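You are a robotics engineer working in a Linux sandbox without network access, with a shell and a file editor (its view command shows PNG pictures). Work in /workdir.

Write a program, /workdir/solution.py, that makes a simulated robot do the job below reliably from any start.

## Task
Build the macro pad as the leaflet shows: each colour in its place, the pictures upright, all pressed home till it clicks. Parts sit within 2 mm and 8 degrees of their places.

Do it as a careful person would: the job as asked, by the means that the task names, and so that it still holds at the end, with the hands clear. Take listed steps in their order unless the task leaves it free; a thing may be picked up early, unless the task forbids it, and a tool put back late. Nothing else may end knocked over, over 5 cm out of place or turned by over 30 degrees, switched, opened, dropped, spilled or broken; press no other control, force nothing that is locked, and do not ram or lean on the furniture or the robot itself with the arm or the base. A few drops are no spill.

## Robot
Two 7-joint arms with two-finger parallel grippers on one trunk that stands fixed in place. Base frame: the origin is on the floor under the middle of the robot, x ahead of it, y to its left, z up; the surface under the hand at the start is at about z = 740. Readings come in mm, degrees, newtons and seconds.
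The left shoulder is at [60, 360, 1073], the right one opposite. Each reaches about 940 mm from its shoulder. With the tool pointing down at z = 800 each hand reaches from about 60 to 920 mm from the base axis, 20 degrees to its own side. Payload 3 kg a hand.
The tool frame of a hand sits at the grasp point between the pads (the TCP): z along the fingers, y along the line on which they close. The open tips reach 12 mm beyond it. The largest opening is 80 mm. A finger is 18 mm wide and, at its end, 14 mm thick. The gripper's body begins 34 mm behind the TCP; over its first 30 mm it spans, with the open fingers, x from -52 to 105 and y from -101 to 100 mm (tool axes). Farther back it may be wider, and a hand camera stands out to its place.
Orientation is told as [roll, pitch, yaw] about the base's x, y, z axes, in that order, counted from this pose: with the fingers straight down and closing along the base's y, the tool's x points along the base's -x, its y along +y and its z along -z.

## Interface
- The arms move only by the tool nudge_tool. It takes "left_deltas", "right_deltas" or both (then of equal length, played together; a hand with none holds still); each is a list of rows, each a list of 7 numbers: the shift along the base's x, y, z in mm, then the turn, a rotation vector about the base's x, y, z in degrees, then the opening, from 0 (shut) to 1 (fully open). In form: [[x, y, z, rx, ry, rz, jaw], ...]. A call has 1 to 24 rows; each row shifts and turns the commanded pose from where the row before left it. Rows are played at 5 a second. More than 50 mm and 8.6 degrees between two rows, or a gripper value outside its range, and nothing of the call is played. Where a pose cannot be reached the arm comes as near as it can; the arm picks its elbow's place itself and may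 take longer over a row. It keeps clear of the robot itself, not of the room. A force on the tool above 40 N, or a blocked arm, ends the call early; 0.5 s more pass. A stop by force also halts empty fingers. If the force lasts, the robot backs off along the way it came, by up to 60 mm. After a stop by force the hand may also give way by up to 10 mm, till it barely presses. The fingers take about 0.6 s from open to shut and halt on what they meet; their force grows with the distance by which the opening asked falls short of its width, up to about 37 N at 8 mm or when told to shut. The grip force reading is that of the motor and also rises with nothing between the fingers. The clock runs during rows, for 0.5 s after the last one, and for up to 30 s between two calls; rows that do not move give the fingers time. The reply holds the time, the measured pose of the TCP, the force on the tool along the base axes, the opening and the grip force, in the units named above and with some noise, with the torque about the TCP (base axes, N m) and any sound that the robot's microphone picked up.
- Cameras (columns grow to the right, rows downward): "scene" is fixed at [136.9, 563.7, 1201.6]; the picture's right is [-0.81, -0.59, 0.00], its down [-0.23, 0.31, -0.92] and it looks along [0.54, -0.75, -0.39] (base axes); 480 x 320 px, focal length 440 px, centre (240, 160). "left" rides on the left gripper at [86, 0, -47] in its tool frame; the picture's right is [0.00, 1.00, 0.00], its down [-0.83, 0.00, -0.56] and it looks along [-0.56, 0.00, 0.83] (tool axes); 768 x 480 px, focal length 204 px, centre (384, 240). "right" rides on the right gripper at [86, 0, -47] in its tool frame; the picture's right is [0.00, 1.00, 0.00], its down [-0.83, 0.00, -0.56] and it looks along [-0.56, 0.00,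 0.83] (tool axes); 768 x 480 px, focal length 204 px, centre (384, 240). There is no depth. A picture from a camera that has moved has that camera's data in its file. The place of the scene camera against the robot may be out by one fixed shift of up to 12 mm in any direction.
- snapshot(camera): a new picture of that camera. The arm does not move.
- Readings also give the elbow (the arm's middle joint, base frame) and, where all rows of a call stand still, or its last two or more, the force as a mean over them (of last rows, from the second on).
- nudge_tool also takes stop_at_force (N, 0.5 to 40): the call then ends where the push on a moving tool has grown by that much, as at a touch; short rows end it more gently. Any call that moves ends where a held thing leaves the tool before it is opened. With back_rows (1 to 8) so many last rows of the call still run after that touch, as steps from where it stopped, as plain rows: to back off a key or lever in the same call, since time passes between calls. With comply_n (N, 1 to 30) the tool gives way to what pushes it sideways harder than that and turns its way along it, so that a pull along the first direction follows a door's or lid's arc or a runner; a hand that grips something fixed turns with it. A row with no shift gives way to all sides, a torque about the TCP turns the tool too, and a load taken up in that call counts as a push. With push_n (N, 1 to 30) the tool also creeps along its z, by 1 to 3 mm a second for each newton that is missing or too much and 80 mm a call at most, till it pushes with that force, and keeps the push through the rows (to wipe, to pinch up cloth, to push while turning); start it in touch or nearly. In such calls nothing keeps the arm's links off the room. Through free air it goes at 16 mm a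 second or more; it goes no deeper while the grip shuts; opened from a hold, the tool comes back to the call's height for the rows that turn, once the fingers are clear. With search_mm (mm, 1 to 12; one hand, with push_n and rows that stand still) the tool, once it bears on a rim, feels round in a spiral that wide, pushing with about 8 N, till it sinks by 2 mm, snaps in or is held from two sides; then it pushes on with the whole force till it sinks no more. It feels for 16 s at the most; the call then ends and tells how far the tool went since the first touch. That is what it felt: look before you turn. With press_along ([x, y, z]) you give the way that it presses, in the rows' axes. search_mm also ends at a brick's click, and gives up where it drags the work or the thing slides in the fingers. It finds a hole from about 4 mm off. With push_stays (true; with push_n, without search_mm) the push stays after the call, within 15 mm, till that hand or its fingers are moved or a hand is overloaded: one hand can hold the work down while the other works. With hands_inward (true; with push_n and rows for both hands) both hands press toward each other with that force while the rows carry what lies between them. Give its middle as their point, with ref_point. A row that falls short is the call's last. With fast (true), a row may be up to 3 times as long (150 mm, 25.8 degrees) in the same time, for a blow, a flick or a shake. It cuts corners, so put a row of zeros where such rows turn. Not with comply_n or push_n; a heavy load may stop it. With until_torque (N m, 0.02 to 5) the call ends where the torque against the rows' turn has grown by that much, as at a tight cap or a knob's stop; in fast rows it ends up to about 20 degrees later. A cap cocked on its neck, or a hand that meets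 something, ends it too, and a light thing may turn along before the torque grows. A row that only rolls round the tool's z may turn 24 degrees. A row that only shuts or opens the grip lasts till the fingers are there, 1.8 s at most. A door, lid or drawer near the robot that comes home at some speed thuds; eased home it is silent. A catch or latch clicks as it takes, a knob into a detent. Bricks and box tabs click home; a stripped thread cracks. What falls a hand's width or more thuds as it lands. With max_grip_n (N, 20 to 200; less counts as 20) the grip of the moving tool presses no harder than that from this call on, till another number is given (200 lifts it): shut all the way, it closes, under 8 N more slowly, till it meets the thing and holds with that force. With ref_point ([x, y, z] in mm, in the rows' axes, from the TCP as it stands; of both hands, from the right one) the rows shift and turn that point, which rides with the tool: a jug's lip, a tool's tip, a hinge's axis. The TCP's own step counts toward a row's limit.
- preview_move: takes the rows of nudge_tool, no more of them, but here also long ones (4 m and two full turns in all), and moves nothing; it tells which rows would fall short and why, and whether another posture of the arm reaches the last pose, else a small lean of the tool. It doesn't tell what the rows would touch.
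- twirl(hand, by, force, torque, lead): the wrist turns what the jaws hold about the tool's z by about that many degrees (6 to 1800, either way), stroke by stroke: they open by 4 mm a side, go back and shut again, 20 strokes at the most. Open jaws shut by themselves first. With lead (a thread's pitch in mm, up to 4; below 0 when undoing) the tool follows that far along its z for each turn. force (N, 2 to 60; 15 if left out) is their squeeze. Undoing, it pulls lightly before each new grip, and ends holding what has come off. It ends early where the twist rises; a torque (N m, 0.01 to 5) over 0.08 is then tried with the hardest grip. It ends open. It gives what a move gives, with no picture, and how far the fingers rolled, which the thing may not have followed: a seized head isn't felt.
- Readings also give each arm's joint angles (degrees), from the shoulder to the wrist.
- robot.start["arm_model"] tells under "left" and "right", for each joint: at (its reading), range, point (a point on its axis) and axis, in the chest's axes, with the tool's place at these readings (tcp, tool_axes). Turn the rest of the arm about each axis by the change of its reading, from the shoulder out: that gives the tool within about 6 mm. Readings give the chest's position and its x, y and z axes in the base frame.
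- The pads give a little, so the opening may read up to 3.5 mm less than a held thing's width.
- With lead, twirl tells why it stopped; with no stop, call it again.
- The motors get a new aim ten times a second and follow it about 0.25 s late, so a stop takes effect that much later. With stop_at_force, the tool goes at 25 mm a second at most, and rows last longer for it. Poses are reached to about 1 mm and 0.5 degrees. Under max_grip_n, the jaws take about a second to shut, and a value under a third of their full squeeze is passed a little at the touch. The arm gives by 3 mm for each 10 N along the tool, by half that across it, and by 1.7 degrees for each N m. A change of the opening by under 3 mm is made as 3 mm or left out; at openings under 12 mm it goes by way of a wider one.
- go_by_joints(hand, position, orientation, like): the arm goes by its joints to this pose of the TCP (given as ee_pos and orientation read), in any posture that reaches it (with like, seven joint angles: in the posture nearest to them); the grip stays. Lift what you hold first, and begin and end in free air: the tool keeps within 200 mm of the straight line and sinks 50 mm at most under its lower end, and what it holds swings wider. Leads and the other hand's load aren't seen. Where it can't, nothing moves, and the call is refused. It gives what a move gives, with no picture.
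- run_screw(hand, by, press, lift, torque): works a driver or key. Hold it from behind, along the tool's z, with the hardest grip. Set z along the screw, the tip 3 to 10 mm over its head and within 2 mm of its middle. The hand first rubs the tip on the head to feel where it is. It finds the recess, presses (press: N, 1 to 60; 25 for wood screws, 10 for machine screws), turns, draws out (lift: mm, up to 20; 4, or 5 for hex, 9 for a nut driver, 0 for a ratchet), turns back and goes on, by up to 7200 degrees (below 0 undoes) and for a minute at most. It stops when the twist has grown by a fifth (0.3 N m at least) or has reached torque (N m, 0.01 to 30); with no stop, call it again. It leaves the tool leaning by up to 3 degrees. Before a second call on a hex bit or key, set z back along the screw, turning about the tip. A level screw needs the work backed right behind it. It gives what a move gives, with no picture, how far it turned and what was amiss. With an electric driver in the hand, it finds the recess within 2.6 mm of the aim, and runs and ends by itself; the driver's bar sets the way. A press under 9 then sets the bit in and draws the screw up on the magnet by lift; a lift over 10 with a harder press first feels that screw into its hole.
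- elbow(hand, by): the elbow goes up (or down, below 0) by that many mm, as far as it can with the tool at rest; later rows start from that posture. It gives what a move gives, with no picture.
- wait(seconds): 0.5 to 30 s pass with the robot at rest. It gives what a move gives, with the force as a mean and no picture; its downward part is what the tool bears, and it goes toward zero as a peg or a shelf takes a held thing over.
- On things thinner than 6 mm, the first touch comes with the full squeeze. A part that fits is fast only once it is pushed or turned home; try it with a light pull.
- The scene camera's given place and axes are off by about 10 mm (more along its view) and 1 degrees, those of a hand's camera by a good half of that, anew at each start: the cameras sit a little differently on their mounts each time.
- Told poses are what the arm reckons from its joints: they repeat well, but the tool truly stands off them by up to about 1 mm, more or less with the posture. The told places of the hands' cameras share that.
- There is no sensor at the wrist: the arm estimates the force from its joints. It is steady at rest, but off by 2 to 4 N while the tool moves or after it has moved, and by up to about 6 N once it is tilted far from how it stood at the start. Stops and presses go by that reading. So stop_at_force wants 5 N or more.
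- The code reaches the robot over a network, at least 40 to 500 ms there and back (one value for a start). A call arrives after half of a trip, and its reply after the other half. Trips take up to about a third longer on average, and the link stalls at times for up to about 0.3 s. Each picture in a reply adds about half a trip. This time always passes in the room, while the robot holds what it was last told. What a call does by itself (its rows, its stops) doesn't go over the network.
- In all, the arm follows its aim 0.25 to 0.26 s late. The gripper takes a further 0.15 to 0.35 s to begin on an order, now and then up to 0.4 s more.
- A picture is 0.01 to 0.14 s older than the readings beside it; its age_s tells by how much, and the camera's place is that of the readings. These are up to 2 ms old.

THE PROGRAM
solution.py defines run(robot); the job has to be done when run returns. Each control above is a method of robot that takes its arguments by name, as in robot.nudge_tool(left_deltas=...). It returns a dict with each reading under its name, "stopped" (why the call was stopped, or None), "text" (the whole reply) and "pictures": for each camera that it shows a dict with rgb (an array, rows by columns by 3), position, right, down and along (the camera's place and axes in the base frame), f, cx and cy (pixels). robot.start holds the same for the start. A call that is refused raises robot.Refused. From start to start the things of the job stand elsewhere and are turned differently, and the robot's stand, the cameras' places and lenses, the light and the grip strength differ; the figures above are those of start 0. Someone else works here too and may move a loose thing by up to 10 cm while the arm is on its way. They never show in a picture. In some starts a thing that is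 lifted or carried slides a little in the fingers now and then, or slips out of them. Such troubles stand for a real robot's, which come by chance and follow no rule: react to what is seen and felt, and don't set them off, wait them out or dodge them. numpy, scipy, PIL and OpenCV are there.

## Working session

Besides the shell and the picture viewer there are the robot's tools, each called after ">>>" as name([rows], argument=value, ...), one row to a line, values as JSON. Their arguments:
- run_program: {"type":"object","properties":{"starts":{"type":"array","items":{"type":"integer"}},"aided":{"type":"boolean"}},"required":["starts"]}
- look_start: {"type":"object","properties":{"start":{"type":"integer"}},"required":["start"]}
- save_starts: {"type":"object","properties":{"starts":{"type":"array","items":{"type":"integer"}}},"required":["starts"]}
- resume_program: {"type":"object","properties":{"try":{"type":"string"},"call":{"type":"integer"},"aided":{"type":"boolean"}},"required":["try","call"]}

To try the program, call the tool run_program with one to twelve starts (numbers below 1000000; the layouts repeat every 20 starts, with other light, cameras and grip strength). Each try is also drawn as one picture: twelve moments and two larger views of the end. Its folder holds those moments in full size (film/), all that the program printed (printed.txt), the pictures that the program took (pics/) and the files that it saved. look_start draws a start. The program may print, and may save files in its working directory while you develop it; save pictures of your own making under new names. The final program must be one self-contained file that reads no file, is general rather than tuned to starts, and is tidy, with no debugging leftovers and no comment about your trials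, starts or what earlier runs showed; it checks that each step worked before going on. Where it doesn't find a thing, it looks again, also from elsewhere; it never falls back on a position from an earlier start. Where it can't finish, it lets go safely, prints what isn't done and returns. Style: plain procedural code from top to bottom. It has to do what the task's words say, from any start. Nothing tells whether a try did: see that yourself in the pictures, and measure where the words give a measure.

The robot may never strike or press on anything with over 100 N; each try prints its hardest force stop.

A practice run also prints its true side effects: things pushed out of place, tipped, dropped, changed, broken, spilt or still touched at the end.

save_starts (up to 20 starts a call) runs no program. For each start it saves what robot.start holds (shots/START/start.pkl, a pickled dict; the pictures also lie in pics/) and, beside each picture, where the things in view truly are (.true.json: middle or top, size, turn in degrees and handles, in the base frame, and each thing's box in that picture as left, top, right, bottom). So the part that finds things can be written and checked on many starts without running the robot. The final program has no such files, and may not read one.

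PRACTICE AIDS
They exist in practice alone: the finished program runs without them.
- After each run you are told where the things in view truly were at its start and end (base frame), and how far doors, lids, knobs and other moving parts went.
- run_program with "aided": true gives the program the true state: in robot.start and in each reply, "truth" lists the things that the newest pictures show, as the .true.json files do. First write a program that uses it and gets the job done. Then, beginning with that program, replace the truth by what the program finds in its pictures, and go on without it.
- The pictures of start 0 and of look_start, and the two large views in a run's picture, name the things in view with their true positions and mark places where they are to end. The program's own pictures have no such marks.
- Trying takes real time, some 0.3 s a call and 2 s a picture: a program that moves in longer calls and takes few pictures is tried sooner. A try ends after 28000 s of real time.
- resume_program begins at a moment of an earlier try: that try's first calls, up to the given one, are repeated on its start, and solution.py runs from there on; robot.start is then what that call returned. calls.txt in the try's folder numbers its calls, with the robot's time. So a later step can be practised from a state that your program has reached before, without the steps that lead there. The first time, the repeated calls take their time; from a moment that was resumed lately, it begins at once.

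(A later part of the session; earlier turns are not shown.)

```bash
cd /workdir; cat src/d_hand.py src/e_look.py
```

```text
# ---------------------------------------------------------------- reach and room for the hands

def shoulder(hand):
    return np.array([60., 360 * SIDE[hand], 1073])


def mid_heading(hand, point):
    """The heading in the middle of the wrist's range at that point."""
    dx, dy = point[:2] - shoulder(hand)[:2]
    return np.degrees(np.arctan2(dy, dx)) - 45 * SIDE[hand]


def angles(hand, pose):
    roll, pitch, yaw = Rotation.from_matrix((pose @ DOWN)[:3, :3]).as_euler('xyz', degrees=True)
    middle = mid_heading(hand, pose[:3, 3])
    return np.array([roll, pitch, middle + (yaw - middle + 180) % 360 - 180])


def wrist(hand, pose):
    along = pose[:3, 2]
    forearm = unit((pose[:3, 3] - shoulder(hand)) * (1, 1, 0)) - (0, 0, .45)
    return pose[:3, 3] - 207 * along - 88 * unit(forearm - along * (forearm @ along))


def strain(hand, pose):
    """The share of the arm's reach or of the wrist's turn that a pose takes, whichever is greatest."""
    twist = (heading_of(pose) - mid_heading(hand, pose[:3, 3]) + 180) % 360 - 180
    reach = norm(wrist(hand, pose) - shoulder(hand))
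    return max(reach / 700, 240 / reach, abs(twist) / 148)


def within_reach(hand, pose):
    inward = unit((shoulder(hand) - pose[:3, 3]) * (1, 1, 0))
    while norm(wrist(hand, pose) - shoulder(hand)) > 695:
        pose = shift(*3 * inward) @ pose
    return pose


@lru_cache(None)
def finger_points(jaw):
    x, share, z = lattice(np.linspace(-9, 9, 5), np.linspace(0, 1, 4), (TIP, 8, 3, -3, -15, -35)).T
    finger = np.c_[x, jaw / 2 + share * np.interp(z, (-35, 8), (26, 14.3)), z]
    return finger, finger * (1, -1, 1)


def shell_points(lens):
    """Outline of the hand behind its fingers: body, side box, wrist and the camera, whose lens sits at lens."""
    body = lattice((-25, 0, 25), np.linspace(-105, 105, 15), (-32, -70))
    side_box = lattice((-55, -42, -29), (-20, 0, 20), (-43, -65, -88))
    camera = lattice((-15, 0, 14, 29), (-24, -8, 8, 24), (3, -18, -40))
    flange = [(r * np.cos(a), r * np.sin(a), z) for a in np.arange(12) * np.pi / 6 for r, z in ((98, -112), (98, -155))]
    return np.vstack([body, side_box, camera + LENS, camera + lens, flange])


def obstacles(job, but=None):
    """All that is known to stand around, as boxes: their inverse poses and half sizes."""
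    boxes = [(shift(z=TABLE - 500), (3000, 3000, 500))]
    if job.leaflet is not None:
        boxes.append((job.leaflet @ turn(roll=60) @ shift(0, 150, -100), (230, 170, 103)))
    for thing in [job.mat, job.base] + job.parts:
        if thing.pose is not None and thing is not but:
            boxes += [(thing.pose @ at, half) for at, half in thing.shape.boxes]
    return inv([at for at, _ in boxes]), np.float32([half for _, half in boxes])


def clearance(job, hand, pose, jaw, room, *load):
    """The least gap between the obstacles in room and the hand at this pose, with the points of its load."""
    points = apply(pose, np.vstack([*finger_points(jaw), job.eyes[hand].shell, *load]))
    points = np.vstack([points, wrist(hand, pose) - (0, 0, 68)])
    frames, halves = room
    local = np.float32(frames[:, :3]) @ np.float32(np.c_[points, np.ones(len(points))].T)
    return (np.abs(local) - halves[:, :, None]).max(1).min()


def usable(job, hand, pose, jaw, room, gap):
    failed = any(who == hand and distance(pose, at) < near and angle(pose, at) < 8 for who, at, near in job.failures)
    return strain(hand, pose) <= 1 and not failed and clearance(job, hand, pose, jaw, room) >= gap


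# ---------------------------------------------------------------- moving the working hand

def tool(job):
    return shift(*job.reply[job.hand + '_ee_pos']) @ turn(*job.reply[job.hand + '_orientation']) @ DOWN


def opening(job):
    return job.reply[job.hand + '_gripper_width']


def force(job):
    return job.reply[job.hand + '_contact_force'][2]


def between(hand, start, goal, step):
    """Poses from start to goal, one for each row; the wrist turns the way that stays within its range."""
    a, b = angles(hand, start), angles(hand, goal)
    n = int(max(distance(start, goal) / step, np.abs(b - a).sum() / 8.3)) + 1
    return [shift(*at) @ turn(*turns) @ DOWN
            for at, turns in zip(np.linspace(start[:3, 3], goal[:3, 3], n + 1), np.linspace(a, b, n + 1))]


def route(hand, stops, step):
    return stops[:1] + [pose for a, b in zip(stops, stops[1:]) for pose in between(hand, a, b, step)[1:]]


def move(job, *goals, step=40, rest=2, **options):
    """Takes the tool through the goals and lets it rest for some rows. False if it was stopped."""
    poses, jaw = route(job.hand, [tool(job), *goals], step), job.jaws[job.hand] / 80
    rows = [[*(b - a)[:3, 3].tolist(), *Rotation.from_matrix((b @ inv(a))[:3, :3]).as_rotvec(True).tolist(), jaw]
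            for a, b in zip(poses, poses[1:])] + [[0, 0, 0, 0, 0, 0, jaw]] * rest
    for first in range(0, len(rows), 24):
        job.reply = job.robot.nudge_tool(**{job.hand + '_deltas': rows[first:first + 24]}, **options)
        job.clicked = job.clicked or 'snap' in job.reply['text']
        if job.load is not None and opening(job) < 1.5:
            job.falls.append(np.r_[tool(job)[:2, 3], TABLE + 25])
            job.load.pose, job.load = None, None
        if job.reply['stopped']:
            return False
    return True


def set_jaw(job, width):
    job.jaws[job.hand] = width
    move(job, max_grip_n=GRIP)


def glide(job, goal):
    """Goes to the goal straight if that way is free, else over the top and back from the leaflet."""
    start, room, jaw = tool(job), obstacles(job, job.load), job.jaws[job.hand]
    load = [] if job.load is None else [apply(job.held, job.load.shape.points[:200])]
    ways = [[goal]]
    for back, floor in ((0, 0), (0, 80), (0, 95), (0, 125), (50, 125), (100, 150), (160, 180)):
        height = max(start[2, 3], goal[2, 3], TABLE + floor)
        ways.append([shift(-x, 0, height - end[2, 3]) @ end
                     for end, x in ((start, 0), (start, back), (goal, back), (goal, 0))] + [goal])
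    enough = min(12, *(clearance(job, job.hand, end, jaw, room, *load) - .5 for end in (start, goal)))
    best, widest = None, -np.inf
    for way in ways:
        gap = min(clearance(job, job.hand, pose, jaw, room, *load) for pose in route(job.hand, [start] + way, 12))
        if gap > widest:
            best, widest = way, gap
        if gap >= enough:
            break
    return move(job, *best, rest=3)


def park(job):
    """Takes the working hand aside, and there unwinds the arm if it has got into a twisted posture."""
    side = SIDE[job.hand]
    glide(job, shift(560, 520 * side, TABLE + 160) @ turn(yaw=-30 * side) @ DOWN)
    if twisted(job):
        with suppress(job.robot.Refused):
            job.reply = job.robot.go_by_joints(hand=job.hand, position=[560, 520 * side, TABLE + 160],
                                               orientation=[0, 0, -30 * side], like=[-18 * side, 15, 0, 122, 0, 43, 0])


def twisted(job):
    return (np.abs(job.reply[job.hand + '_joint angles'][:5:2]) > (115, 90, 164)).any()


def travel(job, goal):
    """Goes to the goal and tells whether the tool got there; later plans avoid a pose that it could not reach."""
    if job.load is None and twisted(job):
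        park(job)
    if not glide(job, goal):
        return False
    if distance(tool(job), goal) < 4 and angle(tool(job), goal) < 2.5:
        return True
    job.failures.append((job.hand, goal, 40))
    return False


def rise(job, height=30):
    move(job, shift(z=4) @ tool(job), step=2, rest=1)
    move(job, shift(z=height - 4) @ tool(job), step=10)


def use(job, hand):
    """Makes hand the working hand; the other one waits out of the way."""
    if hand != job.hand:
        park(job)
        job.hand = hand


# ---------------------------------------------------------------- looking

def picture(job):
    """A view from the working hand, with the pixels that the hand itself leaves free."""
    shot, eye = job.robot.snapshot(camera=job.hand)['pictures'][job.hand], job.eyes[job.hand]
    told = np.eye(4)
    told[:3] = np.c_[shot['right'], shot['down'], shot['along'], shot['position']]
    view = SimpleNamespace(told=told, tool=tool(job), pose=eye.offset @ told @ eye.mount, focal=shot['f'],
                           centre=np.array([shot['cx'], shot['cy']]) - .5, image=np.float32(shot['rgb'] / eye.grey),
                           free=np.ones(shot['rgb'].shape[:2], np.float32))
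    for points in (*finger_points(round(opening(job))), lattice((-26, 26), (-105, 105), (-30, -50))):
        outline = np.int32(project(view, apply(view.tool, points)))
        cv2.fillConvexPoly(view.free, cv2.convexHull(outline), 0)
    view.free = cv2.erode(view.free, np.ones((21, 21)))
    return view


def view_from(job, pose):
    travel(job, pose)
    return picture(job)


def look(job, target, heading, sides=(-40, 40), height=50):
    """Views of a point from sideways shifted places, the hand turned as near to heading as there is room."""
    room = obstacles(job)
    for off in sorted(range(-160, 181, 20), key=abs):
        for up, (pitch, ahead) in product((0, 25), ((0, 55), (0, 25), (15, 55), (30, 55), (-20, 20))):
            poses = [shift(*target) @ turn(yaw=heading + off) @ shift(ahead, side, height + up)
                     @ turn(pitch=pitch) @ DOWN for side in sides]
            if all(usable(job, job.hand, pose, job.jaws[job.hand], room, 8) for pose in poses):
                if distance(tool(job), poses[-1]) < distance(tool(job), poses[0]):
                    poses.reverse()
                return [view_from(job, pose) for pose in poses]
    return []


def nearer_hand(job, point):
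    return min(SIDE, key=lambda hand: norm(point - shoulder(hand)) - 50 * (hand == job.hand))


def find_base(job, x, y):
    """Rough pose of the pad's base, seen from high above a point. False if it does not show."""
    job.base.pose = None
    set_jaw(job, 0)
    view = view_from(job, shift(x, y * SIDE[job.hand], TABLE + 220) @ DOWN)
    pose, fit = spot_flat([view], 'base', (x + 40, 0, TABLE + 20), 330)
    if fit > .42:
        job.base.pose = level(pose, TABLE + 20)
    return fit > .42


def sight_ring(view, near, half, step, sizes):
    """The pixel at which the base's ring shows, or None."""
    image, _ = top_view(view, shift(*near), (half + 20, half + 20), step)
    best, strongest = None, .5
    for size in sizes:
        n = int(15 * size / step)
        radius = np.hypot(*np.mgrid[-n:n + 1, -n:n + 1]) * step
        ring = np.float32(np.clip((1.5 * size - abs(radius - 11.65 * size)) / step + .5, 0, 1))
        _, fit, _, corner = cv2.minMaxLoc(cv2.matchTemplate(image[..., 0] - image[..., 2], ring, cv2.TM_CCOEFF_NORMED))
        if fit > strongest:
            best, strongest = project(view, near + (*((np.add(corner, n) * step) - half - 20), 0)), fit
    return best


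def calibrate(job):
    """Finds how the working hand's camera really sits, from the ring seen under many turns of the hand."""
    hand, side, eye = job.hand, SIDE[job.hand], job.eyes[job.hand]
    ring, views = apply(job.base.pose, (*KNOB_AT, 0)), []
    for twist, pitch, x, y, z in ((45, -15, 20, 0, 132), (45, 0, 20, 45, 62), (45, 0, 60, -45, 62),
                                  (-45, -20, 0, 0, 77), (-45, 0, 80, -45, 57), (-45, 0, 0, 45, 57),
                                  (-45, 30, 40, 0, 82), (-125, 25, 40, 0, 132), (-125, 0, 80, 45, 57),
                                  (-125, 0, 0, -45, 57)):
        attitude = turn(pitch=pitch, yaw=mid_heading(hand, ring) + side * twist) @ DOWN
        views.append(view_from(job, within_reach(hand, shift(*ring) @ attitude @ shift(-x, -side * y, -z))))
    levers = np.vstack([np.c_[view.tool[:3, :3], np.eye(3)[:, :2]] for view in views])
    offset = shift(*-lstsq(levers, np.ravel([(view.told - view.tool)[:3, 3] for view in views]), rcond=None)[0][3:])

    def misses(guess, sightings):
        for view in views:
            view.pose = offset @ view.told @ nudged(np.eye(4), guess[:6])
        return np.ravel([(project(view, guess[6:]) - pixel) * norm(view.pose[:3, 3] - ring) / view.focal
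                         for view, pixel in sightings])

    guess = np.r_[np.zeros(6), ring]
    for half, step, sizes in ((50, .5, 1.07 ** np.arange(-5, 7)), (10, .5, (.93, 1, 1.07)), (1, .1, [1])):
        misses(guess, [])
        sightings = [(view, sight_ring(view, guess[6:], half, step, sizes)) for view in views]
        sightings = [sighting for sighting in sightings if sighting[1] is not None]
        if len(sightings) < 7:
            return False
        guess = least_squares(misses, guess, loss='soft_l1', f_scale=.3, args=(sightings,)).x
    if np.std(misses(guess, sightings)) > .5:
        return False
    eye.offset, eye.mount = offset, nudged(np.eye(4), guess[:6])
    eye.shell = shell_points((inv(views[0].tool) @ views[0].pose)[:3, 3])
    guesses = [shift(*guess[6:]) @ turn(yaw=heading_of(job.base.pose) + off) @ inv(shift(*KNOB_AT))
               for off in range(-15, 16, 5)]
    job.base.pose = level(fit_flat(job.base, views, guesses)[0], TABLE + 20)
    around = mosaic(views, job.base.pose @ shift(z=-12), (100, 60), 2)
    eye.grey = eye.grey * np.median(np.vstack([around[:6], around[-6:]]), (0, 1))
    return True


def locate_pad(job, views):
    """Follows the pad, which creeps on the mat, by its uppermost layer; all that is home goes with it."""
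    if not views:
        return False
    layer = [job.base] + [part for part in job.parts[:2] if part.home]
    pose, strength = fit_flat(layer[-1], views, [layer[-1].pose])
    enough = .6 - .02 * sum(part.home for part in job.parts)
    if strength < enough + .2:
        spotted, other = find_flat(layer[-1], views, layer[-1].pose[:3, 3], 190)
        pose, strength = (spotted, other) if other > 1.1 * strength else (pose, strength)
    if strength < enough:
        return False
    job.base.pose = level(pose, TABLE + 20)
    for part in job.parts:
        if part.home:
            part.pose = job.base.pose @ part.place
    return True


def recognise(job, views, near):
    """Which loose small part lies near a point: (merit, part, pose), or None."""
    wins = [window(view, near, 38) for view in views]
    loose = [part for part in job.parts[2:] if not part.home]
    shows = {colour: blob_centres(wins, colour, near)[1] for colour in {part.colour for part in loose}}
    colours = [colour for colour in sorted(shows, key=shows.get)[-3:] if shows[colour] > .15]
    fits = [(part, *fit_part(part, wins, near)) for part in loose if part.colour in colours]
    fits = [(merit, part, pose) for part, pose, merit in fits if merit > 250 and norm(pose[:2, 3] - near[:2]) < 22
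            and all(distance(pose, other.pose) > 6 for other in job.parts[2:] if other.home)]
    return max(fits, key=lambda fit: fit[0], default=None)


def survey(job):
    """Looks the whole work area over and finds the parts whose whereabouts are not known."""
    views, middle = [], job.base.pose[:2, 3] + rng.uniform(-12, 12, 2) * (job.mat.pose is not None)
    for hand in sorted(SIDE, key=lambda hand: hand != job.hand):
        use(job, hand)
        set_jaw(job, 0)
        for dx, dy in ((-190, 255), (-90, 255), (-190, 75), (-90, 75), (10, 255), (10, 75), (110, 255), (110, 75)):
            lens = np.r_[middle + (dx, SIDE[hand] * dy), TABLE + 185]
            twist = 45 if norm((lens - shoulder(hand))[:2]) < 600 else -125
            pose = shift(*lens) @ turn(pitch=24, yaw=mid_heading(hand, lens) + twist * SIDE[hand]) @ DOWN @ shift(*-LENS)
            views.append(view_from(job, within_reach(hand, pose)))
    if job.mat.pose is None:
        job.mat.pose = level(find_flat(job.mat, views, (*middle, TABLE + 8), 400)[0], TABLE + 8)
        job.leaflet = find_leaflet(views, job.mat.pose)
    for part in job.parts[:2]:
        if part.pose is None:
            part.pose, _ = find_flat(part, views, (*job.mat.pose[:2, 3], TABLE + 23), 420)
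    identify(job, *oddness(views, job.mat.pose))


def suspects(job, points, contrast):
    """Places for close looks, and whether something surely lies there: first the clear unexplained spots,
    then where something fell, then faint spots, and last the top of the pad."""
    frames, halves = obstacles(job)
    raised = np.c_[points.reshape(-1, 3) + (0, 0, 7), np.ones(contrast.size)].T
    gaps = np.array([(np.abs(frame[:3] @ raised) - half[:, None]).max(0) for frame, half in zip(frames, halves)])
    weight = np.where(gaps[1] < 12, 0, np.where(gaps[2:].min(0) < 3, 1 / 3, 1)).reshape(contrast.shape)
    seen, faint = [], 0
    while faint < 10 and len(seen) < 45:
        for at in seen + [part.pose[:3, 3] for part in job.parts[2:] if part.pose is not None]:
            contrast = contrast * (norm(points[..., :2] - at[:2], axis=2) > 15)
        rest = gaussian_filter(contrast, 2.2) * weight
        clear = points[(rest == maximum_filter(rest, 13)) & (rest > .22)]
        if len(clear):
            seen.append(max(clear, key=lambda at: at[1] * SIDE[job.hand]))
        elif job.falls:
            seen.append(job.falls.pop())
        else:
            seen.append(points.reshape(-1, 3)[rest.argmax()])
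            faint += 1
        yield seen[-1], len(clear) > 0
    for at in lattice(range(-60, 61, 30), (-15, 15), [15]):
        yield apply(job.base.pose, at), False


def identify(job, points, contrast):
    """Forgets the loose parts that no longer show where they were, then takes close looks until all are known."""
    loose = [part for part in job.parts[2:] if not part.home]
    smooth = gaussian_filter(contrast, 2.2)
    for part in loose:
        if part.pose is not None and not (smooth[norm(points[..., :2] - part.pose[:2, 3], axis=2) < 6] > .06).any():
            part.pose = None
    best = {part.name: 0 if part.pose is None else np.inf for part in loose}
    for spot, clear in suspects(job, points, contrast):
        if not clear and all(merit > 330 for merit in best.values()):
            break
        use(job, nearer_hand(job, spot))
        views = look(job, spot, 180)
        found = views and recognise(job, views, spot)
        if found and found[0] > best[found[1].name]:
            best[found[1].name], part, part.pose = found
            part.legible = part.symbol != 'flash'
    job.falls = []


def examine(job, part, heading):
    """Takes a close look at where the part is thought to be and corrects its pose. False if it is not there."""
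    before, near = part.pose, part.pose[:3, 3]
    flat = part.kind in FLAT
    views = look(job, near, heading, height=62 if flat else 50)
    if not views or (on_place(job, part) and not flat and not locate_pad(job, views)):
        return False
    if flat:
        part.pose, strength = fit_flat(part, views, [before])
        if strength < 1.1:
            part.pose, strength = find_flat(part, views, near, 190)
        return strength > .85
    pose, merit = fit_part(part, [window(view, near, 38) for view in views], near)
    if merit < 250 or distance(pose, before) > 3:
        found = recognise(job, views, near)
        if not found or found[1] is not part:
            return False
        pose = found[2]
    if part.symbol == 'flash':
        pose = min(pose, pose @ turn(yaw=180), key=lambda option: angle(option, before))
        part.legible = part.legible and angle(pose, before) < 30 and distance(pose, before) < 8
    part.pose = pose
    return True


def read_flash(job, part):
    """Settles which way up the flash is by the votes of several close views."""
    votes = 0
    for round_, heading in enumerate(heading_of(tool(job)) + np.array([0, 20, -20, 40, -40, 60])):
        views = look(job, part.pose[:3, 3], heading, sides=(-22, 0, 22), height=32)
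        votes += sum(flash_vote(view, part.pose) for view in views)
        if round_ and abs(votes) > 4.5:
            break
    part.pose = part.pose @ turn(yaw=180 * (votes < 0))
    part.legible = abs(votes) > 2
```

```bash
cd /workdir; cat src/f_plan.py src/g_work.py
```

```text
# ---------------------------------------------------------------- planning grips

def on_place(job, part):
    """Whether the part sits on its place well enough to be pressed home."""
    off = inv(job.base.pose @ part.place) @ part.pose
    twist = tilt_of(off) if part.kind == 'knob' else min(angle(off, turn(yaw=a)) for a in KINDS[part.kind].same)
    return norm(off[:2, 3]) < 2 and abs(off[2, 3]) < 3.5 and twist < 9


def grip_pose(kind, spin, depth, slide):
    """The tool's pose in the frame of an upright part that it holds."""
    return turn(yaw=spin) @ shift(slide, 0, KINDS[kind].waist - depth + TIP) @ DOWN


def squared(part, pose):
    """The pose, for the round knob spun so that one pair of grips is level."""
    if part.kind != 'knob' or tilt_of(pose) % 180 < 1:
        return pose
    return pose @ turn(yaw=np.degrees(np.arctan2(pose[2, 1], pose[2, 0])))


def approach(pick):
    """The steepest direction in which the open fingers come off what lies between them."""
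    across = pick[:3, 1]
    return unit((0, 0, 1) - across * across[2])


def jaw_for(job, hand, width, pick, room):
    """The widest useful opening with which the hand gets to pick, or None."""
    best = None
    for jaw in (width + 4, width + 7, width + 10):
        if not all(usable(job, hand, shift(*approach(pick) * back) @ pick, jaw, room, 1.3) for back in (0, 8, 30)):
            break
        best = jaw
    return best


def seatings(job, part):
    """The ways to hold the part on its place: by two faces or, where neighbours bar that, by two corners."""
    kind, room = KINDS[part.kind], obstacles(job, part)
    target = job.base.pose @ part.place @ shift(z=kind.proud - .5)
    for twist, width, slides in ((0, kind.width, [0]), (45, 1.38 * kind.width, [-4, 4])):
        ways = [SimpleNamespace(hand=hand, spin=spin + twist, depth=depth, slide=slide, width=width,
                                pose=target @ grip_pose(part.kind, spin + twist, depth, slide))
                for hand, spin, depth, slide in product(SIDE, kind.spins, kind.depths, slides)]
        ways = [way for way in ways if usable(job, way.hand, way.pose, width + 5, room, .8)]
        if ways or part.kind in FLAT:
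            return ways
    return []


def plan_direct(job, part, pose, ways):
    """The best square grip on the part, lying at pose, with which it can go straight to its place; or None."""
    kind, room = KINDS[part.kind], obstacles(job, part)
    resting = kind.rests[:2] if part.kind == 'switch' else (0,)
    if part.kind not in FLAT and not any(abs(tilt_of(pose) - tilt) < 1 for tilt in resting):
        return None
    options = []
    for way, same in product(ways, kind.same):
        pick = pose @ grip_pose(part.kind, way.spin + same, way.depth, way.slide)
        twist = abs(angles(way.hand, pick) - angles(way.hand, way.pose))[2]
        effort = sum(max(strain(way.hand, at) - .9, 0) for at in (pick, way.pose))
        if abs(pick[2, 1]) < .2 or part.kind in FLAT:
            options.append((-way.depth + 20 * effort + twist / 90 + 1.5 * (way.hand != job.hand), pick, way))
    plans = []
    for cost, pick, way in sorted(options, key=lambda option: option[0]):
        if plans and cost > plans[0].cost:
            break
        jaw = jaw_for(job, way.hand, way.width, pick, room)
        if jaw:
            plans.append(SimpleNamespace(hand=way.hand, pick=pick, jaw=jaw, held=inv(pick) @ pose, way=way, pitch=0,
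                                         cost=cost + (way.width + 10 - jaw) / 3))
            plans.sort(key=lambda plan: plan.cost)
    return plans[0] if plans else None


def free_patch(job, part):
    """A bare place on the table in front of the mat, between the two arms."""
    others = [other.pose[:2, 3] for other in job.parts if other is not part and other.pose is not None]
    places = lattice(job.mat.pose[0, 3] - (175, 205), range(-160, 161, 20))
    return min(places, key=lambda at: abs(at[1]) - at[0] - 10 * min([90] + [norm(at - xy) for xy in others]))


def on_table(part, pose, patch):
    lowest = (part.shape.corners @ pose[2, :3]).min()
    return shift(*np.r_[patch, TABLE - lowest] - pose[:3, 3]) @ pose


def settled(kind, tilts):
    """The tilts at which a part comes to rest when it is set down at these."""
    rests = np.array(KINDS[kind].rests)
    return rests[np.abs(np.subtract.outer(tilts, rests)).argmin(-1)]


def set_downs(job, hand, part, held, pitch, width, gap):
    """Tool poses that put the held part on the free patch: (pose, the part's pose at rest, how far it falls)."""
    room, patch = obstacles(job, part), free_patch(job, part)
    for off in sorted(range(-140, 141, 20), key=abs):
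        put = on_table(part, turn(pitch=pitch, yaw=mid_heading(hand, patch) + off) @ DOWN @ held, patch)
        topple = unit(np.cross((0, 0, 1), put[:3, 2])) * (settled(part.kind, tilt_of(put)) - tilt_of(put))
        for fall in (0, 1, 2, 3.5):
            pose = shift(z=fall - 1) @ put @ inv(held)
            if usable(job, hand, pose, width + 8, room, gap):
                yield pose, on_table(part, nudged(put, np.r_[0, 0, 0, topple]), patch), fall
                break


def grip_lines(part, pose):
    """Lines on which the fingers can close on the part: middle, direction, width, and a penalty for corners."""
    kind, corners = KINDS[part.kind], apply(pose, part.shape.corners)
    waist = apply(pose, (0, 0, kind.waist))
    lines = [(waist, (pose @ turn(yaw=spin))[:3, 1], kind.width, 0) for spin in kind.spins]
    for heading in range(0, 360, 15):
        across = turn(yaw=heading)[:3, 1]
        extent = (corners - waist) @ across
        lines.append((waist + across * (extent.max() + extent.min()) / 2, across, np.ptp(extent), 30 + np.ptp(extent)))
    return [line for line in lines if abs(line[1][2]) < .59]


def plan_aside(job, part):
    """A grip from which the part can be set down on the free patch as nearly upright as can be; or None."""
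    kind, room, pose = KINDS[part.kind], obstacles(job, part), squared(part, part.pose)
    pitches = np.arange(-30, 49, 3)
    turned = np.array([turn(pitch=pitch) @ DOWN for pitch in pitches])
    steps = [(shift(slide, 0, depth - TIP), abs(slide) - .6 * depth) for slide, depth in product((0, -4, 4), kind.depths)]
    options = []
    for (middle, across, width, penalty), k in product(grip_lines(part, pose), range(0, len(pitches), 2)):
        slope, heading = np.degrees([np.arcsin(across[2]), np.arctan2(-across[0], across[1])])
        exact, pick = (shift(*middle) @ turn(roll=roll, yaw=heading) @ turned[k]
                       for roll in (slope, np.clip(slope, -20, 20)))
        tilts = tilt_of(turned @ inv(exact) @ pose)
        rests = settled(part.kind, tilts)
        regrips = np.ceil((rests - RIGHTS_ITSELF) / 60).clip(0)
        costs = 25 * regrips + .1 * rests + np.abs(tilts - rests) * np.where(tilts < RIGHTS_ITSELF, .25, 1.5)
        costs += penalty + .03 * (np.abs(pitches) + abs(pitches[k])) + .1 * abs(slope)
        options += [(costs + cost + (hand != job.hand), hand, width, exact @ step, pick @ step)
                    for hand, (step, cost) in product(SIDE, steps)]
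    best = None
    for costs, hand, width, exact, pick in sorted(options, key=lambda option: option[0].min()):
        if best and costs.min() > best.cost - 1:
            break
        jaw, held = jaw_for(job, hand, width, pick, room), inv(exact) @ pose
        for k in np.argsort(costs)[:12] if jaw else []:
            if best and costs[k] >= best.cost:
                break
            _, _, fall = next(set_downs(job, hand, part, held, pitches[k], width, .8), (None, None, np.inf))
            if costs[k] + 4 * fall < (best.cost if best else np.inf):
                best = SimpleNamespace(hand=hand, pick=pick, jaw=jaw, held=held, way=None, pitch=pitches[k],
                                       cost=costs[k] + 4 * fall)
    return best


def plan_for(job, part):
    direct = plan_direct(job, part, part.pose, seatings(job, part))
    return direct or (None if part.kind in FLAT else plan_aside(job, part))


# ---------------------------------------------------------------- handling the parts

def firm(job):
    """Whether the part is still between the fingers as it was taken."""
    return job.load is not None and abs(opening(job) - job.grip) < 1.5


def let_go(job, pose, play):
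    """Opens the fingers a little; the part, if still held, is then expected at pose."""
    if job.load is not None:
        job.load.pose, job.load = pose, None
        set_jaw(job, min(round(opening(job) + play), 80))


def take(job, part, plan):
    """Grips and lifts the part; a grip that fails is not planned again."""
    above, near = (shift(*approach(plan.pick) * back) @ plan.pick for back in (30, 8))
    job.jaws[job.hand] = plan.jaw
    if not travel(job, above):
        return
    if move(job, near, step=4, stop_at_force=8) and move(job, plan.pick, step=3, stop_at_force=8):
        error = (inv(tool(job)) @ plan.pick)[:3, 3]
        set_jaw(job, 0)
        if abs(opening(job) + .7 - plan.way.width) < 3 if plan.way else opening(job) > 6:
            job.load, job.grip, job.held = part, opening(job), shift(*error * (1, 0, 1)) @ plan.held
            rise(job, 32)
            return
        set_jaw(job, plan.jaw)
    elif part.kind not in FLAT:
        part.pose = None
    if part.kind not in FLAT:
        job.failures.append((job.hand, plan.pick, 6))
    move(job, above, step=6)


def set_aside(job, part, pitch):
    """Puts the held part on the free patch, if possible turned so that it can go straight to its place."""
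    ways, patch = seatings(job, part), free_patch(job, part)
    options = next(filter(None, (list(set_downs(job, job.hand, part, job.held, option, opening(job), .2))
                                 for option in (pitch, pitch - 3, pitch - 6, 0, 15, -15, 30, -30))), [])
    costs = [getattr(plan_direct(job, part, lying, ways), 'cost', 20) + 4 * fall for _, lying, fall in options]
    options = [options[k][:2] for k in np.argsort(costs, kind='stable')]
    plain = shift(*patch, TABLE + TIP + 2) @ turn(yaw=mid_heading(job.hand, patch)) @ DOWN
    for pose, lying in options[:3] + [(plain, on_table(part, plain @ job.held, patch))]:
        if travel(job, shift(z=30) @ pose):
            break
        if job.load is None:
            return
    if move(job, shift(z=6) @ pose, step=4, stop_at_force=7):
        move(job, pose, step=1.5, stop_at_force=7)
    let_go(job, lying, 8)
    rise(job)


def put_back(job, plan):
    """Lays the held board or plate down where it was taken."""
    travel(job, shift(z=30) @ plan.pick)
    if job.load is not None:
        move(job, plan.pick, step=2, stop_at_force=7)
        let_go(job, plan.pick @ plan.held, 8)
        rise(job)


def put_in_place(job, part, plan):
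    """Lowers the held part onto its place and lets go if it sinks as it should."""
    kind, way = KINDS[part.kind], plan.way
    target = job.base.pose @ part.place @ shift(z=kind.proud)
    goal = target @ grip_pose(part.kind, way.spin, way.depth, way.slide) @ plan.held @ inv(job.held)
    if not (travel(job, shift(z=30) @ goal) and firm(job)):
        return
    job.clicked = False
    if move(job, shift(z=15) @ goal, step=4, stop_at_force=7) and firm(job):
        move(job, shift(z=-.6) @ goal, step=2, stop_at_force=kind.lead_in)
    if firm(job) and tool(job)[2, 3] < goal[2, 3] + 2:
        let_go(job, job.base.pose @ part.place, 5.5)
    rise(job, 35)


def handle(job, part, plan):
    """Carries out a plan; the part ends on its place, on the free patch, where it was, or where it fell."""
    flat, target = part.kind in FLAT, (job.base.pose @ part.place)[:3, 3]
    if plan.way and not locate_pad(job, look(job, target, heading_of(plan.way.pose), height=62 if flat else 50)):
        return
    take(job, part, plan)
    if plan.way and firm(job):
        put_in_place(job, part, plan)
    if job.load is not None and flat:
        put_back(job, plan)
    elif job.load is not None:
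        set_aside(job, part, plan.pitch)


def press(job, part):
    """Presses the part with the shut finger tips. True if it clicked or, for the board, lies all the way down."""
    kind = KINDS[part.kind]
    top = apply(job.base.pose @ part.place, (0, 0, kind.top + TIP))
    goal = shift(*top) @ turn(yaw=heading_of(tool(job))) @ DOWN
    # Under load the arm gives way upward and away from its shoulder, so the push leans against both.
    push = 1.7 * (.45 * unit((shoulder(job.hand) - top) * (1, 1, 0)) - (0, 0, 1))
    set_jaw(job, 0)
    travel(job, shift(z=25) @ goal)
    move(job, shift(z=7) @ goal, step=4, stop_at_force=8)
    limit, pushes = force(job) + (31 if kind.proud else 12), 0
    steady = move(job, goal, step=2, stop_at_force=15)
    while steady and not job.clicked and force(job) < limit and pushes < 12:
        more = 1 if pushes else 2
        steady, pushes = move(job, shift(*push * more) @ tool(job), step=1.5), pushes + more
    home = job.clicked if kind.proud else abs(tool(job)[2, 3] - top[2]) < 2
    move(job, shift(*-push * pushes * steady) @ tool(job), step=2, rest=0)
    rise(job, 25)
    return home


def make_room(job, part):
    """Sets the nearest loose neighbour of a hemmed-in part aside."""
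    others = [other for other in job.parts[2:] if other is not part and not other.home and other.pose is not None]
    for other in sorted(others, key=lambda other: distance(other.pose, part.pose))[:2]:
        plan = distance(other.pose, part.pose) < 70 and plan_aside(job, other)
        if plan:
            use(job, plan.hand)
            if not examine(job, other, heading_of(plan.pick)):
                other.pose = None
            elif plan := plan_aside(job, other):
                use(job, plan.hand)
                handle(job, other, plan)
            return


def install(job, part):
    """Looks and acts in turn until the part has clicked home. False if that does not come about."""
    job.clicked, surveys = False, 0
    for _ in range(24):
        if part.pose is None:
            if surveys == 6:
                break
            surveys += 1
            survey(job)
            continue
        plan = None if on_place(job, part) else plan_for(job, part)
        use(job, plan.hand if plan else job.hand if on_place(job, part) else nearer_hand(job, part.pose[:3, 3]))
        if not examine(job, part, heading_of(plan.pick if plan else tool(job))):
            part.pose = None
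        elif on_place(job, part):
            if press(job, part):
                part.home, part.pose = True, job.base.pose @ part.place
                return True
        elif not part.legible and tilt_of(part.pose) < 1:
            read_flash(job, part)
        elif plan := plan_for(job, part):
            use(job, plan.hand)
            handle(job, part, plan)
        elif job.failures:
            job.failures = []
        else:
            make_room(job, part)
    return False


def prepare(job):
    """Calibrates both hand cameras and finds the kit. False if the pad's base is nowhere to be seen."""
    for hand in ('right', 'left'):
        use(job, hand)
        if job.base.pose is not None and calibrate(job):
            continue
        if not any(find_base(job, x, y) and calibrate(job) for x, y in LOOKOUTS):
            return False
    for _ in range(2):
        if any(part.pose is None for part in job.parts):
            survey(job)
    return True


def withdraw(job):
    """Sets down whatever is still held and takes the working hand clear."""
    if job.load is not None:
        move(job, shift(z=TABLE + TIP + 2 - tool(job)[2, 3]) @ tool(job), step=4, stop_at_force=7)
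        let_go(job, None, 8)
        rise(job)
    park(job)


def new_job(robot):
    eyes = {hand: SimpleNamespace(offset=np.eye(4), mount=np.eye(4), grey=np.full(3, 128.),
                                  shell=shell_points(LENS)) for hand in SIDE}
    return SimpleNamespace(robot=robot, reply=robot.start, hand='left', jaws={hand: 0 for hand in SIDE}, eyes=eyes,
                           load=None, grip=0, held=None, clicked=False, failures=[], falls=[], leaflet=None,
                           mat=new_thing('mat', 'mat'), base=new_thing('base', 'base'), parts=list_parts())


def run(robot):
    job = new_job(robot)
    try:
        if prepare(job):
            for part in job.parts:
                if not part.home and not install(job, part):
                    break
    except robot.Refused as refusal:
        print('The robot refused a move:', refusal)
    withdraw(job)
    missing = [part.name for part in job.parts if not part.home]
    print('Not done: ' + ', '.join(missing) if missing else 'The macro pad is built, with every part pressed home.')
```

```bash
cd /workdir; cat dev.py; cat L; cat dv.py; cat ed.py; cat build.sh; ls runs | tail -8; ls runs/032_start41 | head -30; cat t16.py
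```

```text
"""development wrapper: logging, truth comparison, state saving"""
import os,time,pickle,traceback,json
os.environ['OMP_NUM_THREADS']='1';os.environ['OPENBLAS_NUM_THREADS']='1'
import numpy as np, cv2
import sol
from sol import *
np.set_printoptions(suppress=True,linewidth=200,precision=1)
S=SimpleNamespace(verbose=0,fmax=0,fails=0,calls=0,truth={},job=None,log=None,pics=0,t0=time.time(),views=[])
def log(*a):
    t=S.job.reply['time'] if S.job else 0
    S.log.write(f'{S.calls:4d} {t:5.0f} '+' '.join(str(x) for x in a).replace('np.float64','').replace('np.float32','')+'\n'); S.log.flush()
class Spy:
    def __init__(s,r): s.r=r; s.start=r.start; s.Refused=r.Refused
    def __getattr__(s,n):
        f=getattr(s.r,n)
        def g(**k):
            out=f(**k); S.calls+=1
            if n=='snapshot':
                S.pics+=1
                for t in out.get('truth') or []: S.truth[t['name']]=t
            if n!='snapshot': S.fmax=max(S.fmax,out[S.job.hand+'_contact_force'][2])
            if S.verbose and n!='snapshot': log('      .',np.round(out[S.job.hand+'_ee_pos'],1),np.round(out[S.job.hand+'_orientation'],1),'F',np.round(out[S.job.hand+'_contact_force'],1),'w',out[S.job.hand+'_gripper_width'],out['text'].split('\n')[-1][:100] if S.verbose>1 else '')
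            if out.get('stopped'): log('   STOP',out['stopped'][:18]+out['stopped'][30:90].replace('the force on the tool changed by as much as was asked','touch'),np.round(out[S.job.hand+'_contact_force'],1),np.round(out[S.job.hand+'_ee_pos'],1))
            for l in out['text'].split('\n'):
                if 'heard' in l: log('   ',l[:80],np.round(out[S.job.hand+'_contact_force'],1),np.round(out[S.job.hand+'_ee_pos'],1))
            return out
        return g
def ps(T): return 'None' if T is None else f'{T[:3,3].round(1)} h{heading_of(T):.1f} t{tilt_of(T):.0f}'
def tr(part,T=None):
    t=S.truth.get({'base':'macro pad base'}.get(part.name,part.name)); T=part.pose if T is None else T
    if not t or T is None: return ''
    c=apply(T,(part.shape.corners.max(0)+part.shape.corners.min(0))/2)
    return f"| err {(c-t['centre']).round(1)} yaw {t['yaw']} tilt {t['tilt']}"
def pl(p):
    if p is None: return 'None'
    w=p.way
    return f'{p.hand} rpy{angles(p.hand,p.pick).round()} at{p.pick[:3,3].round(1)} jaw{p.jaw:.0f} cost{p.cost:.1f} '+(f'DIRECT spin{w.spin} d{w.depth} s{w.slide}' if w else f'ASIDE pitch{p.pitch}')
def after(name,fn):
    f=getattr(sol,name)
    def g(*a,**k):
        r=f(*a,**k); m=fn(r,*a,**k)
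        if m: log(name,m)
        return r
    setattr(sol,name,g)
def before(name,fn):
    f=getattr(sol,name)
    def g(*a,**k):
        m=fn(*a,**k)
        if m: log(name,m)
        return f(*a,**k)
    setattr(sol,name,g)
def save(job,part):
    r=job.robot; job.robot=None; sh=[(t,t.shape) for t in job.parts+[job.mat,job.base]]; rep=job.reply
    for t,_ in sh: t.shape=None
    job.reply=None
    pickle.dump(job,open(f'state_{S.calls}.pkl','wb'))
    for t,s in sh: t.shape=s
    job.robot=r; job.reply=rep
    return f'==== {part.name} (cpu {time.process_time():.0f}, pics {S.pics})'
def keep(v,job):
    S.views.append({'call':S.calls,'pose':v.pose,'tool':v.tool,'focal':v.focal,'centre':v.centre,'grey':job.eyes[job.hand].grey,'hand':job.hand,'jaw':opening(job),'rgb':np.uint8(np.round(v.image*job.eyes[job.hand].grey))})
    pickle.dump(S.views.pop(),open(f'v_{S.calls:04d}.pkl','wb'))
def hook():
    after('picture',keep)
    after('find_base',lambda r,job,*a:f'{r} {job.hand} {ps(job.base.pose)} {tr(job.base)}')
    after('calibrate',lambda r,job:f'{r} {job.hand} mount {job.eyes[job.hand].mount[:3,3]} grey {job.eyes[job.hand].grey} {ps(job.base.pose)} {tr(job.base)}')
    after('locate_pad',lambda r,job,v:f'{r} {ps(job.base.pose)} {tr(job.base)}')
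    after('fit_flat',lambda r,t,*a:f'{t.name} {ps(r[0])} s{r[1]:.2f}')
    after('find_leaflet',lambda r,*a:ps(r))
    after('recognise',lambda r,job,v,near:f'at {near.round()} '+('None' if r is None else f'{r[1].name} m{r[0]:.0f} {ps(r[2])} {tr(r[1],r[2])}'))
    after('survey',lambda r,job:'missing '+str([p.name for p in job.parts if p.pose is None]))
    after('examine',lambda r,job,p,h:f'{r} {p.name} {ps(p.pose)} on_place {on_place(job,p)} off {(inv(job.base.pose@p.place)@p.pose)[:3,3] if distance(job.base.pose@p.place,p.pose)<12 else ""} {tr(p)}')
    after('read_flash',lambda r,job,p:f'{p.legible} {ps(p.pose)} {tr(p)}')
    after('look',lambda r,job,t,*a,**k:'' if r else f'NO VIEW {t}')
    after('travel',lambda r,job,g:'' if r or job.reply['stopped'] else f'FAILED {angles(job.hand,g).round()} off {distance(g,sol.tool(job)):.0f} {angle(g,sol.tool(job)):.0f} {np.int32(job.reply[job.hand+"_joint angles"])}')
    after('twisted',lambda r,job:r and str(np.int32(job.reply[job.hand+"_joint angles"])))
    after('plan_for',lambda r,job,p:'' if r else 'NONE')
    before('handle',lambda job,p,plan:f'{p.name} {pl(plan)}')
    after('take',lambda r,job,p,plan:f'{job.load is not None} w{opening(job):.1f}')
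    after('set_jaw',lambda r,job,w:f'{opening(job)}' if w==0 and opening(job)>1 else '')
    def inhand(job,p,plan):
        S.goalz=(job.base.pose@p.place@shift(z=KINDS[p.kind].proud)@inv(job.held))[2,3]
    before('put_in_place',inhand)
    def held_log(r,job,g):
        if job.load is not None and S.truth:
            job.robot.snapshot(camera=job.hand); log('put_in_place',tr(job.load,sol.tool(job)@job.held))
    after('travel',held_log)
    after('put_in_place',lambda r,job,p,*a:'NOT-SEATED' if job.load is not None else '')
    before('survey',lambda job:'start')
    before('let_go',lambda job,*a:f"dz {sol.tool(job)[2,3]-getattr(S,'goalz',0):.1f} {ps(sol.tool(job))} w{opening(job):.1f} F{np.round(job.reply[job.hand+'_contact_force'],1)}")
    after('press',lambda r,job,p:f'{r} Fmax {S.fmax}'); before('press',lambda job,p:setattr(S,'fmax',0))
    before('make_room',lambda job,p:p.name)
    before('install',save)
    def bail(r,job,p):
        S.fails=0 if r else S.fails+1
        if S.fails>=3: raise RuntimeError('press fails')
    after('press',bail)
def start(robot):
    S.log=open('log.txt','w'); hook(); robot=Spy(robot); job=S.job=new_job(robot)
    if robot.start['time']>1:
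        path=open('/workdir/resume.txt').read().strip(); S.calls=int(path.split('_')[-1][:-4])
        old=pickle.load(open(path,'rb'))
        for t in old.parts+[old.mat,old.base]: t.shape=model(t.kind,t.symbol)
        old.robot=robot; old.reply=robot.start; job=S.job=SimpleNamespace(**{**vars(job),**vars(old)})
        sol.prepare=lambda job:True
    sol.new_job=lambda robot:job
    if os.path.exists('/workdir/patch.py'): exec(open('/workdir/patch.py').read(),globals())
    return robot,job
def run(robot):
    robot,job=start(robot)
    try: sol.run(robot)
    except Exception: log(traceback.format_exc()); print(traceback.format_exc()[-600:])
    log('END cpu',round(time.process_time()),'real',round(time.time()-S.t0))
#!/usr/bin/env python3
# L [run] [from] [to] : compact log ; env V=1 full
import sys,glob,re,os
d=sorted(glob.glob('/workdir/runs/'+(sys.argv[1] if len(sys.argv)>1 else '')+'*'))[-1]
a,b=(int(sys.argv[2]) if len(sys.argv)>2 else 0),(int(sys.argv[3]) if len(sys.argv)>3 else 9999)
V=int(os.environ.get('V',0)); out=[]
for l in open(d+'/log.txt'):
    l=l.rstrip(); m=re.match(r' *(\d+) +\d+ ',l)
    if not m: out.append('\n'+l[:150]); continue
    c=int(m[1]); t=re.sub(r' +',' ',l[m.end():]).replace('[ ','[').replace(' ]',']').strip()
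    if not a<=c<=b: continue
    if V>1 or (V and not t.startswith(('fit_flat','recognise'))): out.append(f'\n{c} {t[:200]}'); continue
    if t.startswith('install'): out.append(f'\n{c} '+t.split('==== ')[1].split(' (')[0][:12]+':')
    elif t.startswith('examine'):
        e=re.search(r'err \[(.*?)\] yaw (\S+) tilt (\d+)',t); tl=re.search(r' t(\d+) on_place (\w+) off (\[.*?\])?',t)
        s='E' if 'examine True' in t else f'E-FAIL@{c}'
        if tl[1]!='0': s+=f't{tl[1]}'
        if tl[3]: s+=('+' if tl[2]=='True' else f'-@{c}')+tl[3]
        if e and (max(abs(float(x)) for x in e[1].split()[:2])>1.3 or abs(int(e[3])-int(tl[1]))>4): s+=f' ERR@{c}[{e[1]}]t{e[3]}'
        out.append(' '+s)
    elif t.startswith('handle'):
        r=re.search(r'(left|right) rpy\[(.*?)\]',t); q=[round(float(x)) for x in r[2].split()]
        out.append(f' {r[1][0].upper()}'+(f'({q[0]},{q[1]})' if q[0] or q[1] else '')+(' d'+t.split(' d')[-1].replace(' s0','') if 'DIRECT' in t else ' ASIDE'+t.split('pitch')[-1]))
    elif t.startswith('set_jaw'): out.append(' w'+t.split()[1])
    elif t.startswith('take False'): out.append(f' TAKE-FAIL@{c}')
    elif t.startswith('press'): out.append(' P'+t.split()[-1].split('.')[0]+('' if 'True' in t else f'-FAIL@{c}'))
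    elif t.startswith('STOP'): out.append(f' STOP@{c}'+('' if 'touch' in t else '!!'+t[5:90]))
    elif t.startswith('heard'): out.append('' if 'snap' in t else f' {t[:20]}@{c}')
    elif t.startswith(('fit_flat','recognise','take True','in_hand','let_go','locate_pad True','find_base True','calibrate True','.')): pass
    elif t.startswith('put_in_place'):
        e=re.search(r'err \[(.*?)\] yaw (\S+) tilt (\d+)',t)
        if 'NOT' in t: out.append(f' NOT-SEATED@{c}')
        elif e and (max(abs(float(x)) for x in e[1].split())>1.5 or 3<int(e[3])<20): out.append(f' HELD[{e[1]}]t{e[3]}')
    elif t.startswith('survey start'): pass
    elif t.startswith('read_flash'): out.append(' flash '+t.split()[1])
    elif t.startswith('find_leaflet'): pass
    else: out.append(f' {t[:110]}@{c}')
print(d.split('/')[-1],''.join(out))
import glob,pickle,cv2,numpy as np
from sol import *
from lib0 import sheet
np.set_printoptions(suppress=True,linewidth=200,precision=1)
def rd(run): return sorted(glob.glob(f'/workdir/runs/{run}*'))[-1]
def vw(run,call):
    v=pickle.load(open(f'{rd(run)}/v_{call:04d}.pkl','rb')); v=SimpleNamespace(**v); v.image=np.float32(v.rgb/v.grey); v.free=np.ones((480,768),np.float32); return v
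def calls(run,a=0,b=9999): return [c for c in (int(f[-8:-4]) for f in sorted(glob.glob(rd(run)+'/v_*.pkl'))) if a<=c<=b]
def state(run,call):
    j=pickle.load(open(f'{rd(run)}/state_{call}.pkl','rb'))
    for t in j.parts+[j.mat,j.base]: t.shape=model(t.kind,t.symbol)
    return j
def crop(v,P,half=14,size=380,draw=None):
    o=v.pose[:3,3]; a=unit(np.array(P,float)-o); r=np.cross(a,[0,0,1]) if abs(a[2])<.97 else -v.pose[:3,0]
    r=unit(r-a*(r@a)); d=np.cross(a,r); g=(np.arange(size)-size/2+.5)*2*half/size
    im=cv2.remap(v.rgb,np.float32(project(v,np.array(P,float)+g[None,:,None]*r+g[:,None,None]*d)),None,cv2.INTER_CUBIC)
    if draw is not None:
        q=draw-o; q=q*(norm(P-o)/(q@a))[:,None]
        for x,y in np.c_[q@r,q@d]*size/2/half+size/2: cv2.circle(im,(int(x),int(y)),1,(255,0,0),-1)
    return im
def sub(p,*pairs):
    s=open(p).read()
    for a,b in zip(pairs[::2],pairs[1::2]):
        assert a in s,(p,a)
        s=s.replace(a,b)
    open(p,'w').write(s)
def cut(p,a,b,new):
    s=open(p).read(); i=s.index(a); j=s.index(b,i+1) if b else len(s)
    open(p,'w').write(s[:i]+new+s[j:])
cat /workdir/src/[a-z]_*.py > /workdir/sol.py
026_start42
027_start42
028_start42
029_start42
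030_start42
031_start42
032_start41
032_start49
calls.txt
film
film.png
log.txt
pics
printed.txt
solution.py
state_477.pkl
v_0004.pkl
v_0006.pkl
v_0008.pkl
v_0010.pkl
v_0012.pkl
v_0014.pkl
v_0016.pkl
v_0018.pkl
v_0020.pkl
v_0022.pkl
v_0024.pkl
v_0027.pkl
v_0029.pkl
v_0031.pkl
v_0033.pkl
v_0035.pkl
v_0037.pkl
v_0039.pkl
v_0041.pkl
v_0043.pkl
v_0045.pkl
v_0049.pkl
from t12 import *
R={r[0]:r for r in pickle.load(open('dev/res.pkl','rb'))}; C=pickle.load(open('dev/cases.pkl','rb'))
FIT={(C[i][0],C[i][1]):R[i][1] for i in R}; del C
B={s:[t for t in ds.pics(s)[0]['truth'] if t['name']=='macro pad base'][0]['centre'] for s in range(22,42)}
LEAF=pickle.load(open('dev/leaf.pkl','rb'))
def scene(s):
    job=new_job(SimpleNamespace(start={})); b=B[s]
    job.base.pose=shift(*b)@turn(yaw=-90); job.mat.pose=shift(b[0]+25,b[1],748)@turn(yaw=-90)
    job.parts[0].pose=shift(b[0]-27,b[1]+195,763.6)@turn(yaw=-90); job.parts[1].pose=shift(b[0]+71,b[1]+195,763)@turn(yaw=-90)
    for p in job.parts[2:]: p.pose=FIT.get((s,p.name))
    far=max(p.pose[0,3] for p in job.parts if p.pose is not None)
    job.leaflet=LEAF[s]
    return job
def one(s):
    job=scene(s); out=[]; t0=time.time(); n=0
    for p in job.parts:
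        if p.pose is None: p.home=True; p.pose=job.base.pose@p.place; continue
        o=f'{p.name[:3]}{p.kind[0]}{tilt_of(p.pose):.0f}'
        for k in range(5):
            plan=plan_for(job,p); n+=1
            if plan is None: o+=' NONE'; break
            job.hand=plan.hand
            if plan.way: o+=f' {plan.hand[0]}d{plan.way.depth}'+(f'L{plan.way.slide}' if plan.way.slide else '')+(f'j{plan.jaw-plan.way.width:.0f}' if plan.jaw-plan.way.width<9.9 else ''); break
            ways=seatings(job,p); opts=list(set_downs(job,job.hand,p,plan.held,plan.pitch,plan.jaw-4)); pl=[plan_direct(job,p,l,ways) for _,l in opts]
            pose,p.pose=opts[np.argsort([q.cost if q else 99 for q in pl],kind='stable')[0]]
            o+=f' {plan.hand[0]}({angles(plan.hand,plan.pick)[1]:.0f},{plan.pitch}{"C" if plan.cost>42 else ""})>{tilt_of(pose@plan.held):.0f}'
        if k>2 or 'NONE' in o or 'j' in o or (s==22 and 'L' in o): out.append(o)
        p.home=True; p.pose=job.base.pose@p.place
    return f'{s} {time.time()-t0:.0f}s '+' | '.join(out)
if __name__=='__main__':
    from multiprocessing import Pool
    with Pool(2) as p:
        for r in p.imap(one,range(22,42)): print(r,flush=True)
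```

```bash
cd /workdir; V=1 ./L 032_start41 440 560 | cut -c1-220 | head -80
```

```text
032_start41 
477 survey missing []
477 install ==== circuit board (cpu 241, pics 231)
481 examine True circuit board [652.9 215.2 763.] h-90.1 t0 on_place False off | err [-0.1 0.2 -0.6] yaw -90.0 tilt 0
481 handle circuit board left rpy[-0. 0. -90.] at[652.9 215.2 771.9] jaw68 cost-2.3 DIRECT spin0 d2.3 s0
485 locate_pad True [679.8 19.7 760.] h-89.9 t0 | err [-0.2 -0.3 0.] yaw -90.0 tilt 0
489 set_jaw 57.0
491 take True w57.0
492 STOP stopped in row 7 (the held thing left the tool; the commanded pose is now the [1.9 0.2 0.4] [680.6 19.6 804.2]
493 put_in_place | err [12.6 -8.7 26.9] yaw -89.0 tilt 6
493 put_in_place NOT-SEATED
494 survey start
```

```bash
cd /workdir; V=2 ./L 032_start41 494 900 | grep -v recognise | cut -c1-200 | head -60; tail -5 runs/032_start41/printed.txt
```

```text
032_start41 
494 survey start
530 fit_flat circuit board [668.3 28.6 768.9] h-89.8 t0 s0.33
631 survey missing []
635 fit_flat circuit board [668.1 29.6 769.9] h-89.0 t0 s0.64
635 fit_flat circuit board [668.4 31.8 769.2] h91.0 t0 s0.55
635 examine False circuit board [668.4 31.8 769.2] h91.0 t0 on_place False off | err [0.4 3.8 0.6] yaw -89.0 tilt 6
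635 survey start
671 fit_flat circuit board [668.3 28.7 768.7] h-89.9 t0 s0.31
792 survey missing []
796 fit_flat circuit board [668.1 29.5 770.1] h-89.2 t0 s0.64
796 fit_flat circuit board [668.2 13.3 758.1] h-88.4 t0 s0.28
796 examine False circuit board [668.2 13.3 758.1] h-88.4 t0 on_place False off | err [0.2 -14.7 -10.5] yaw -89.0 tilt 6
796 survey start
832 fit_flat circuit board [668.4 28.9 768.3] h-89.8 t0 s0.32
Not done: circuit board, switch plate, blue switch, purple switch, yellow switch, white switch, red switch, green switch, white bell keycap, black flash keycap, teal camera keycap, pink heart keycap, orange play keycap, red microphone keycap, volume knob
```

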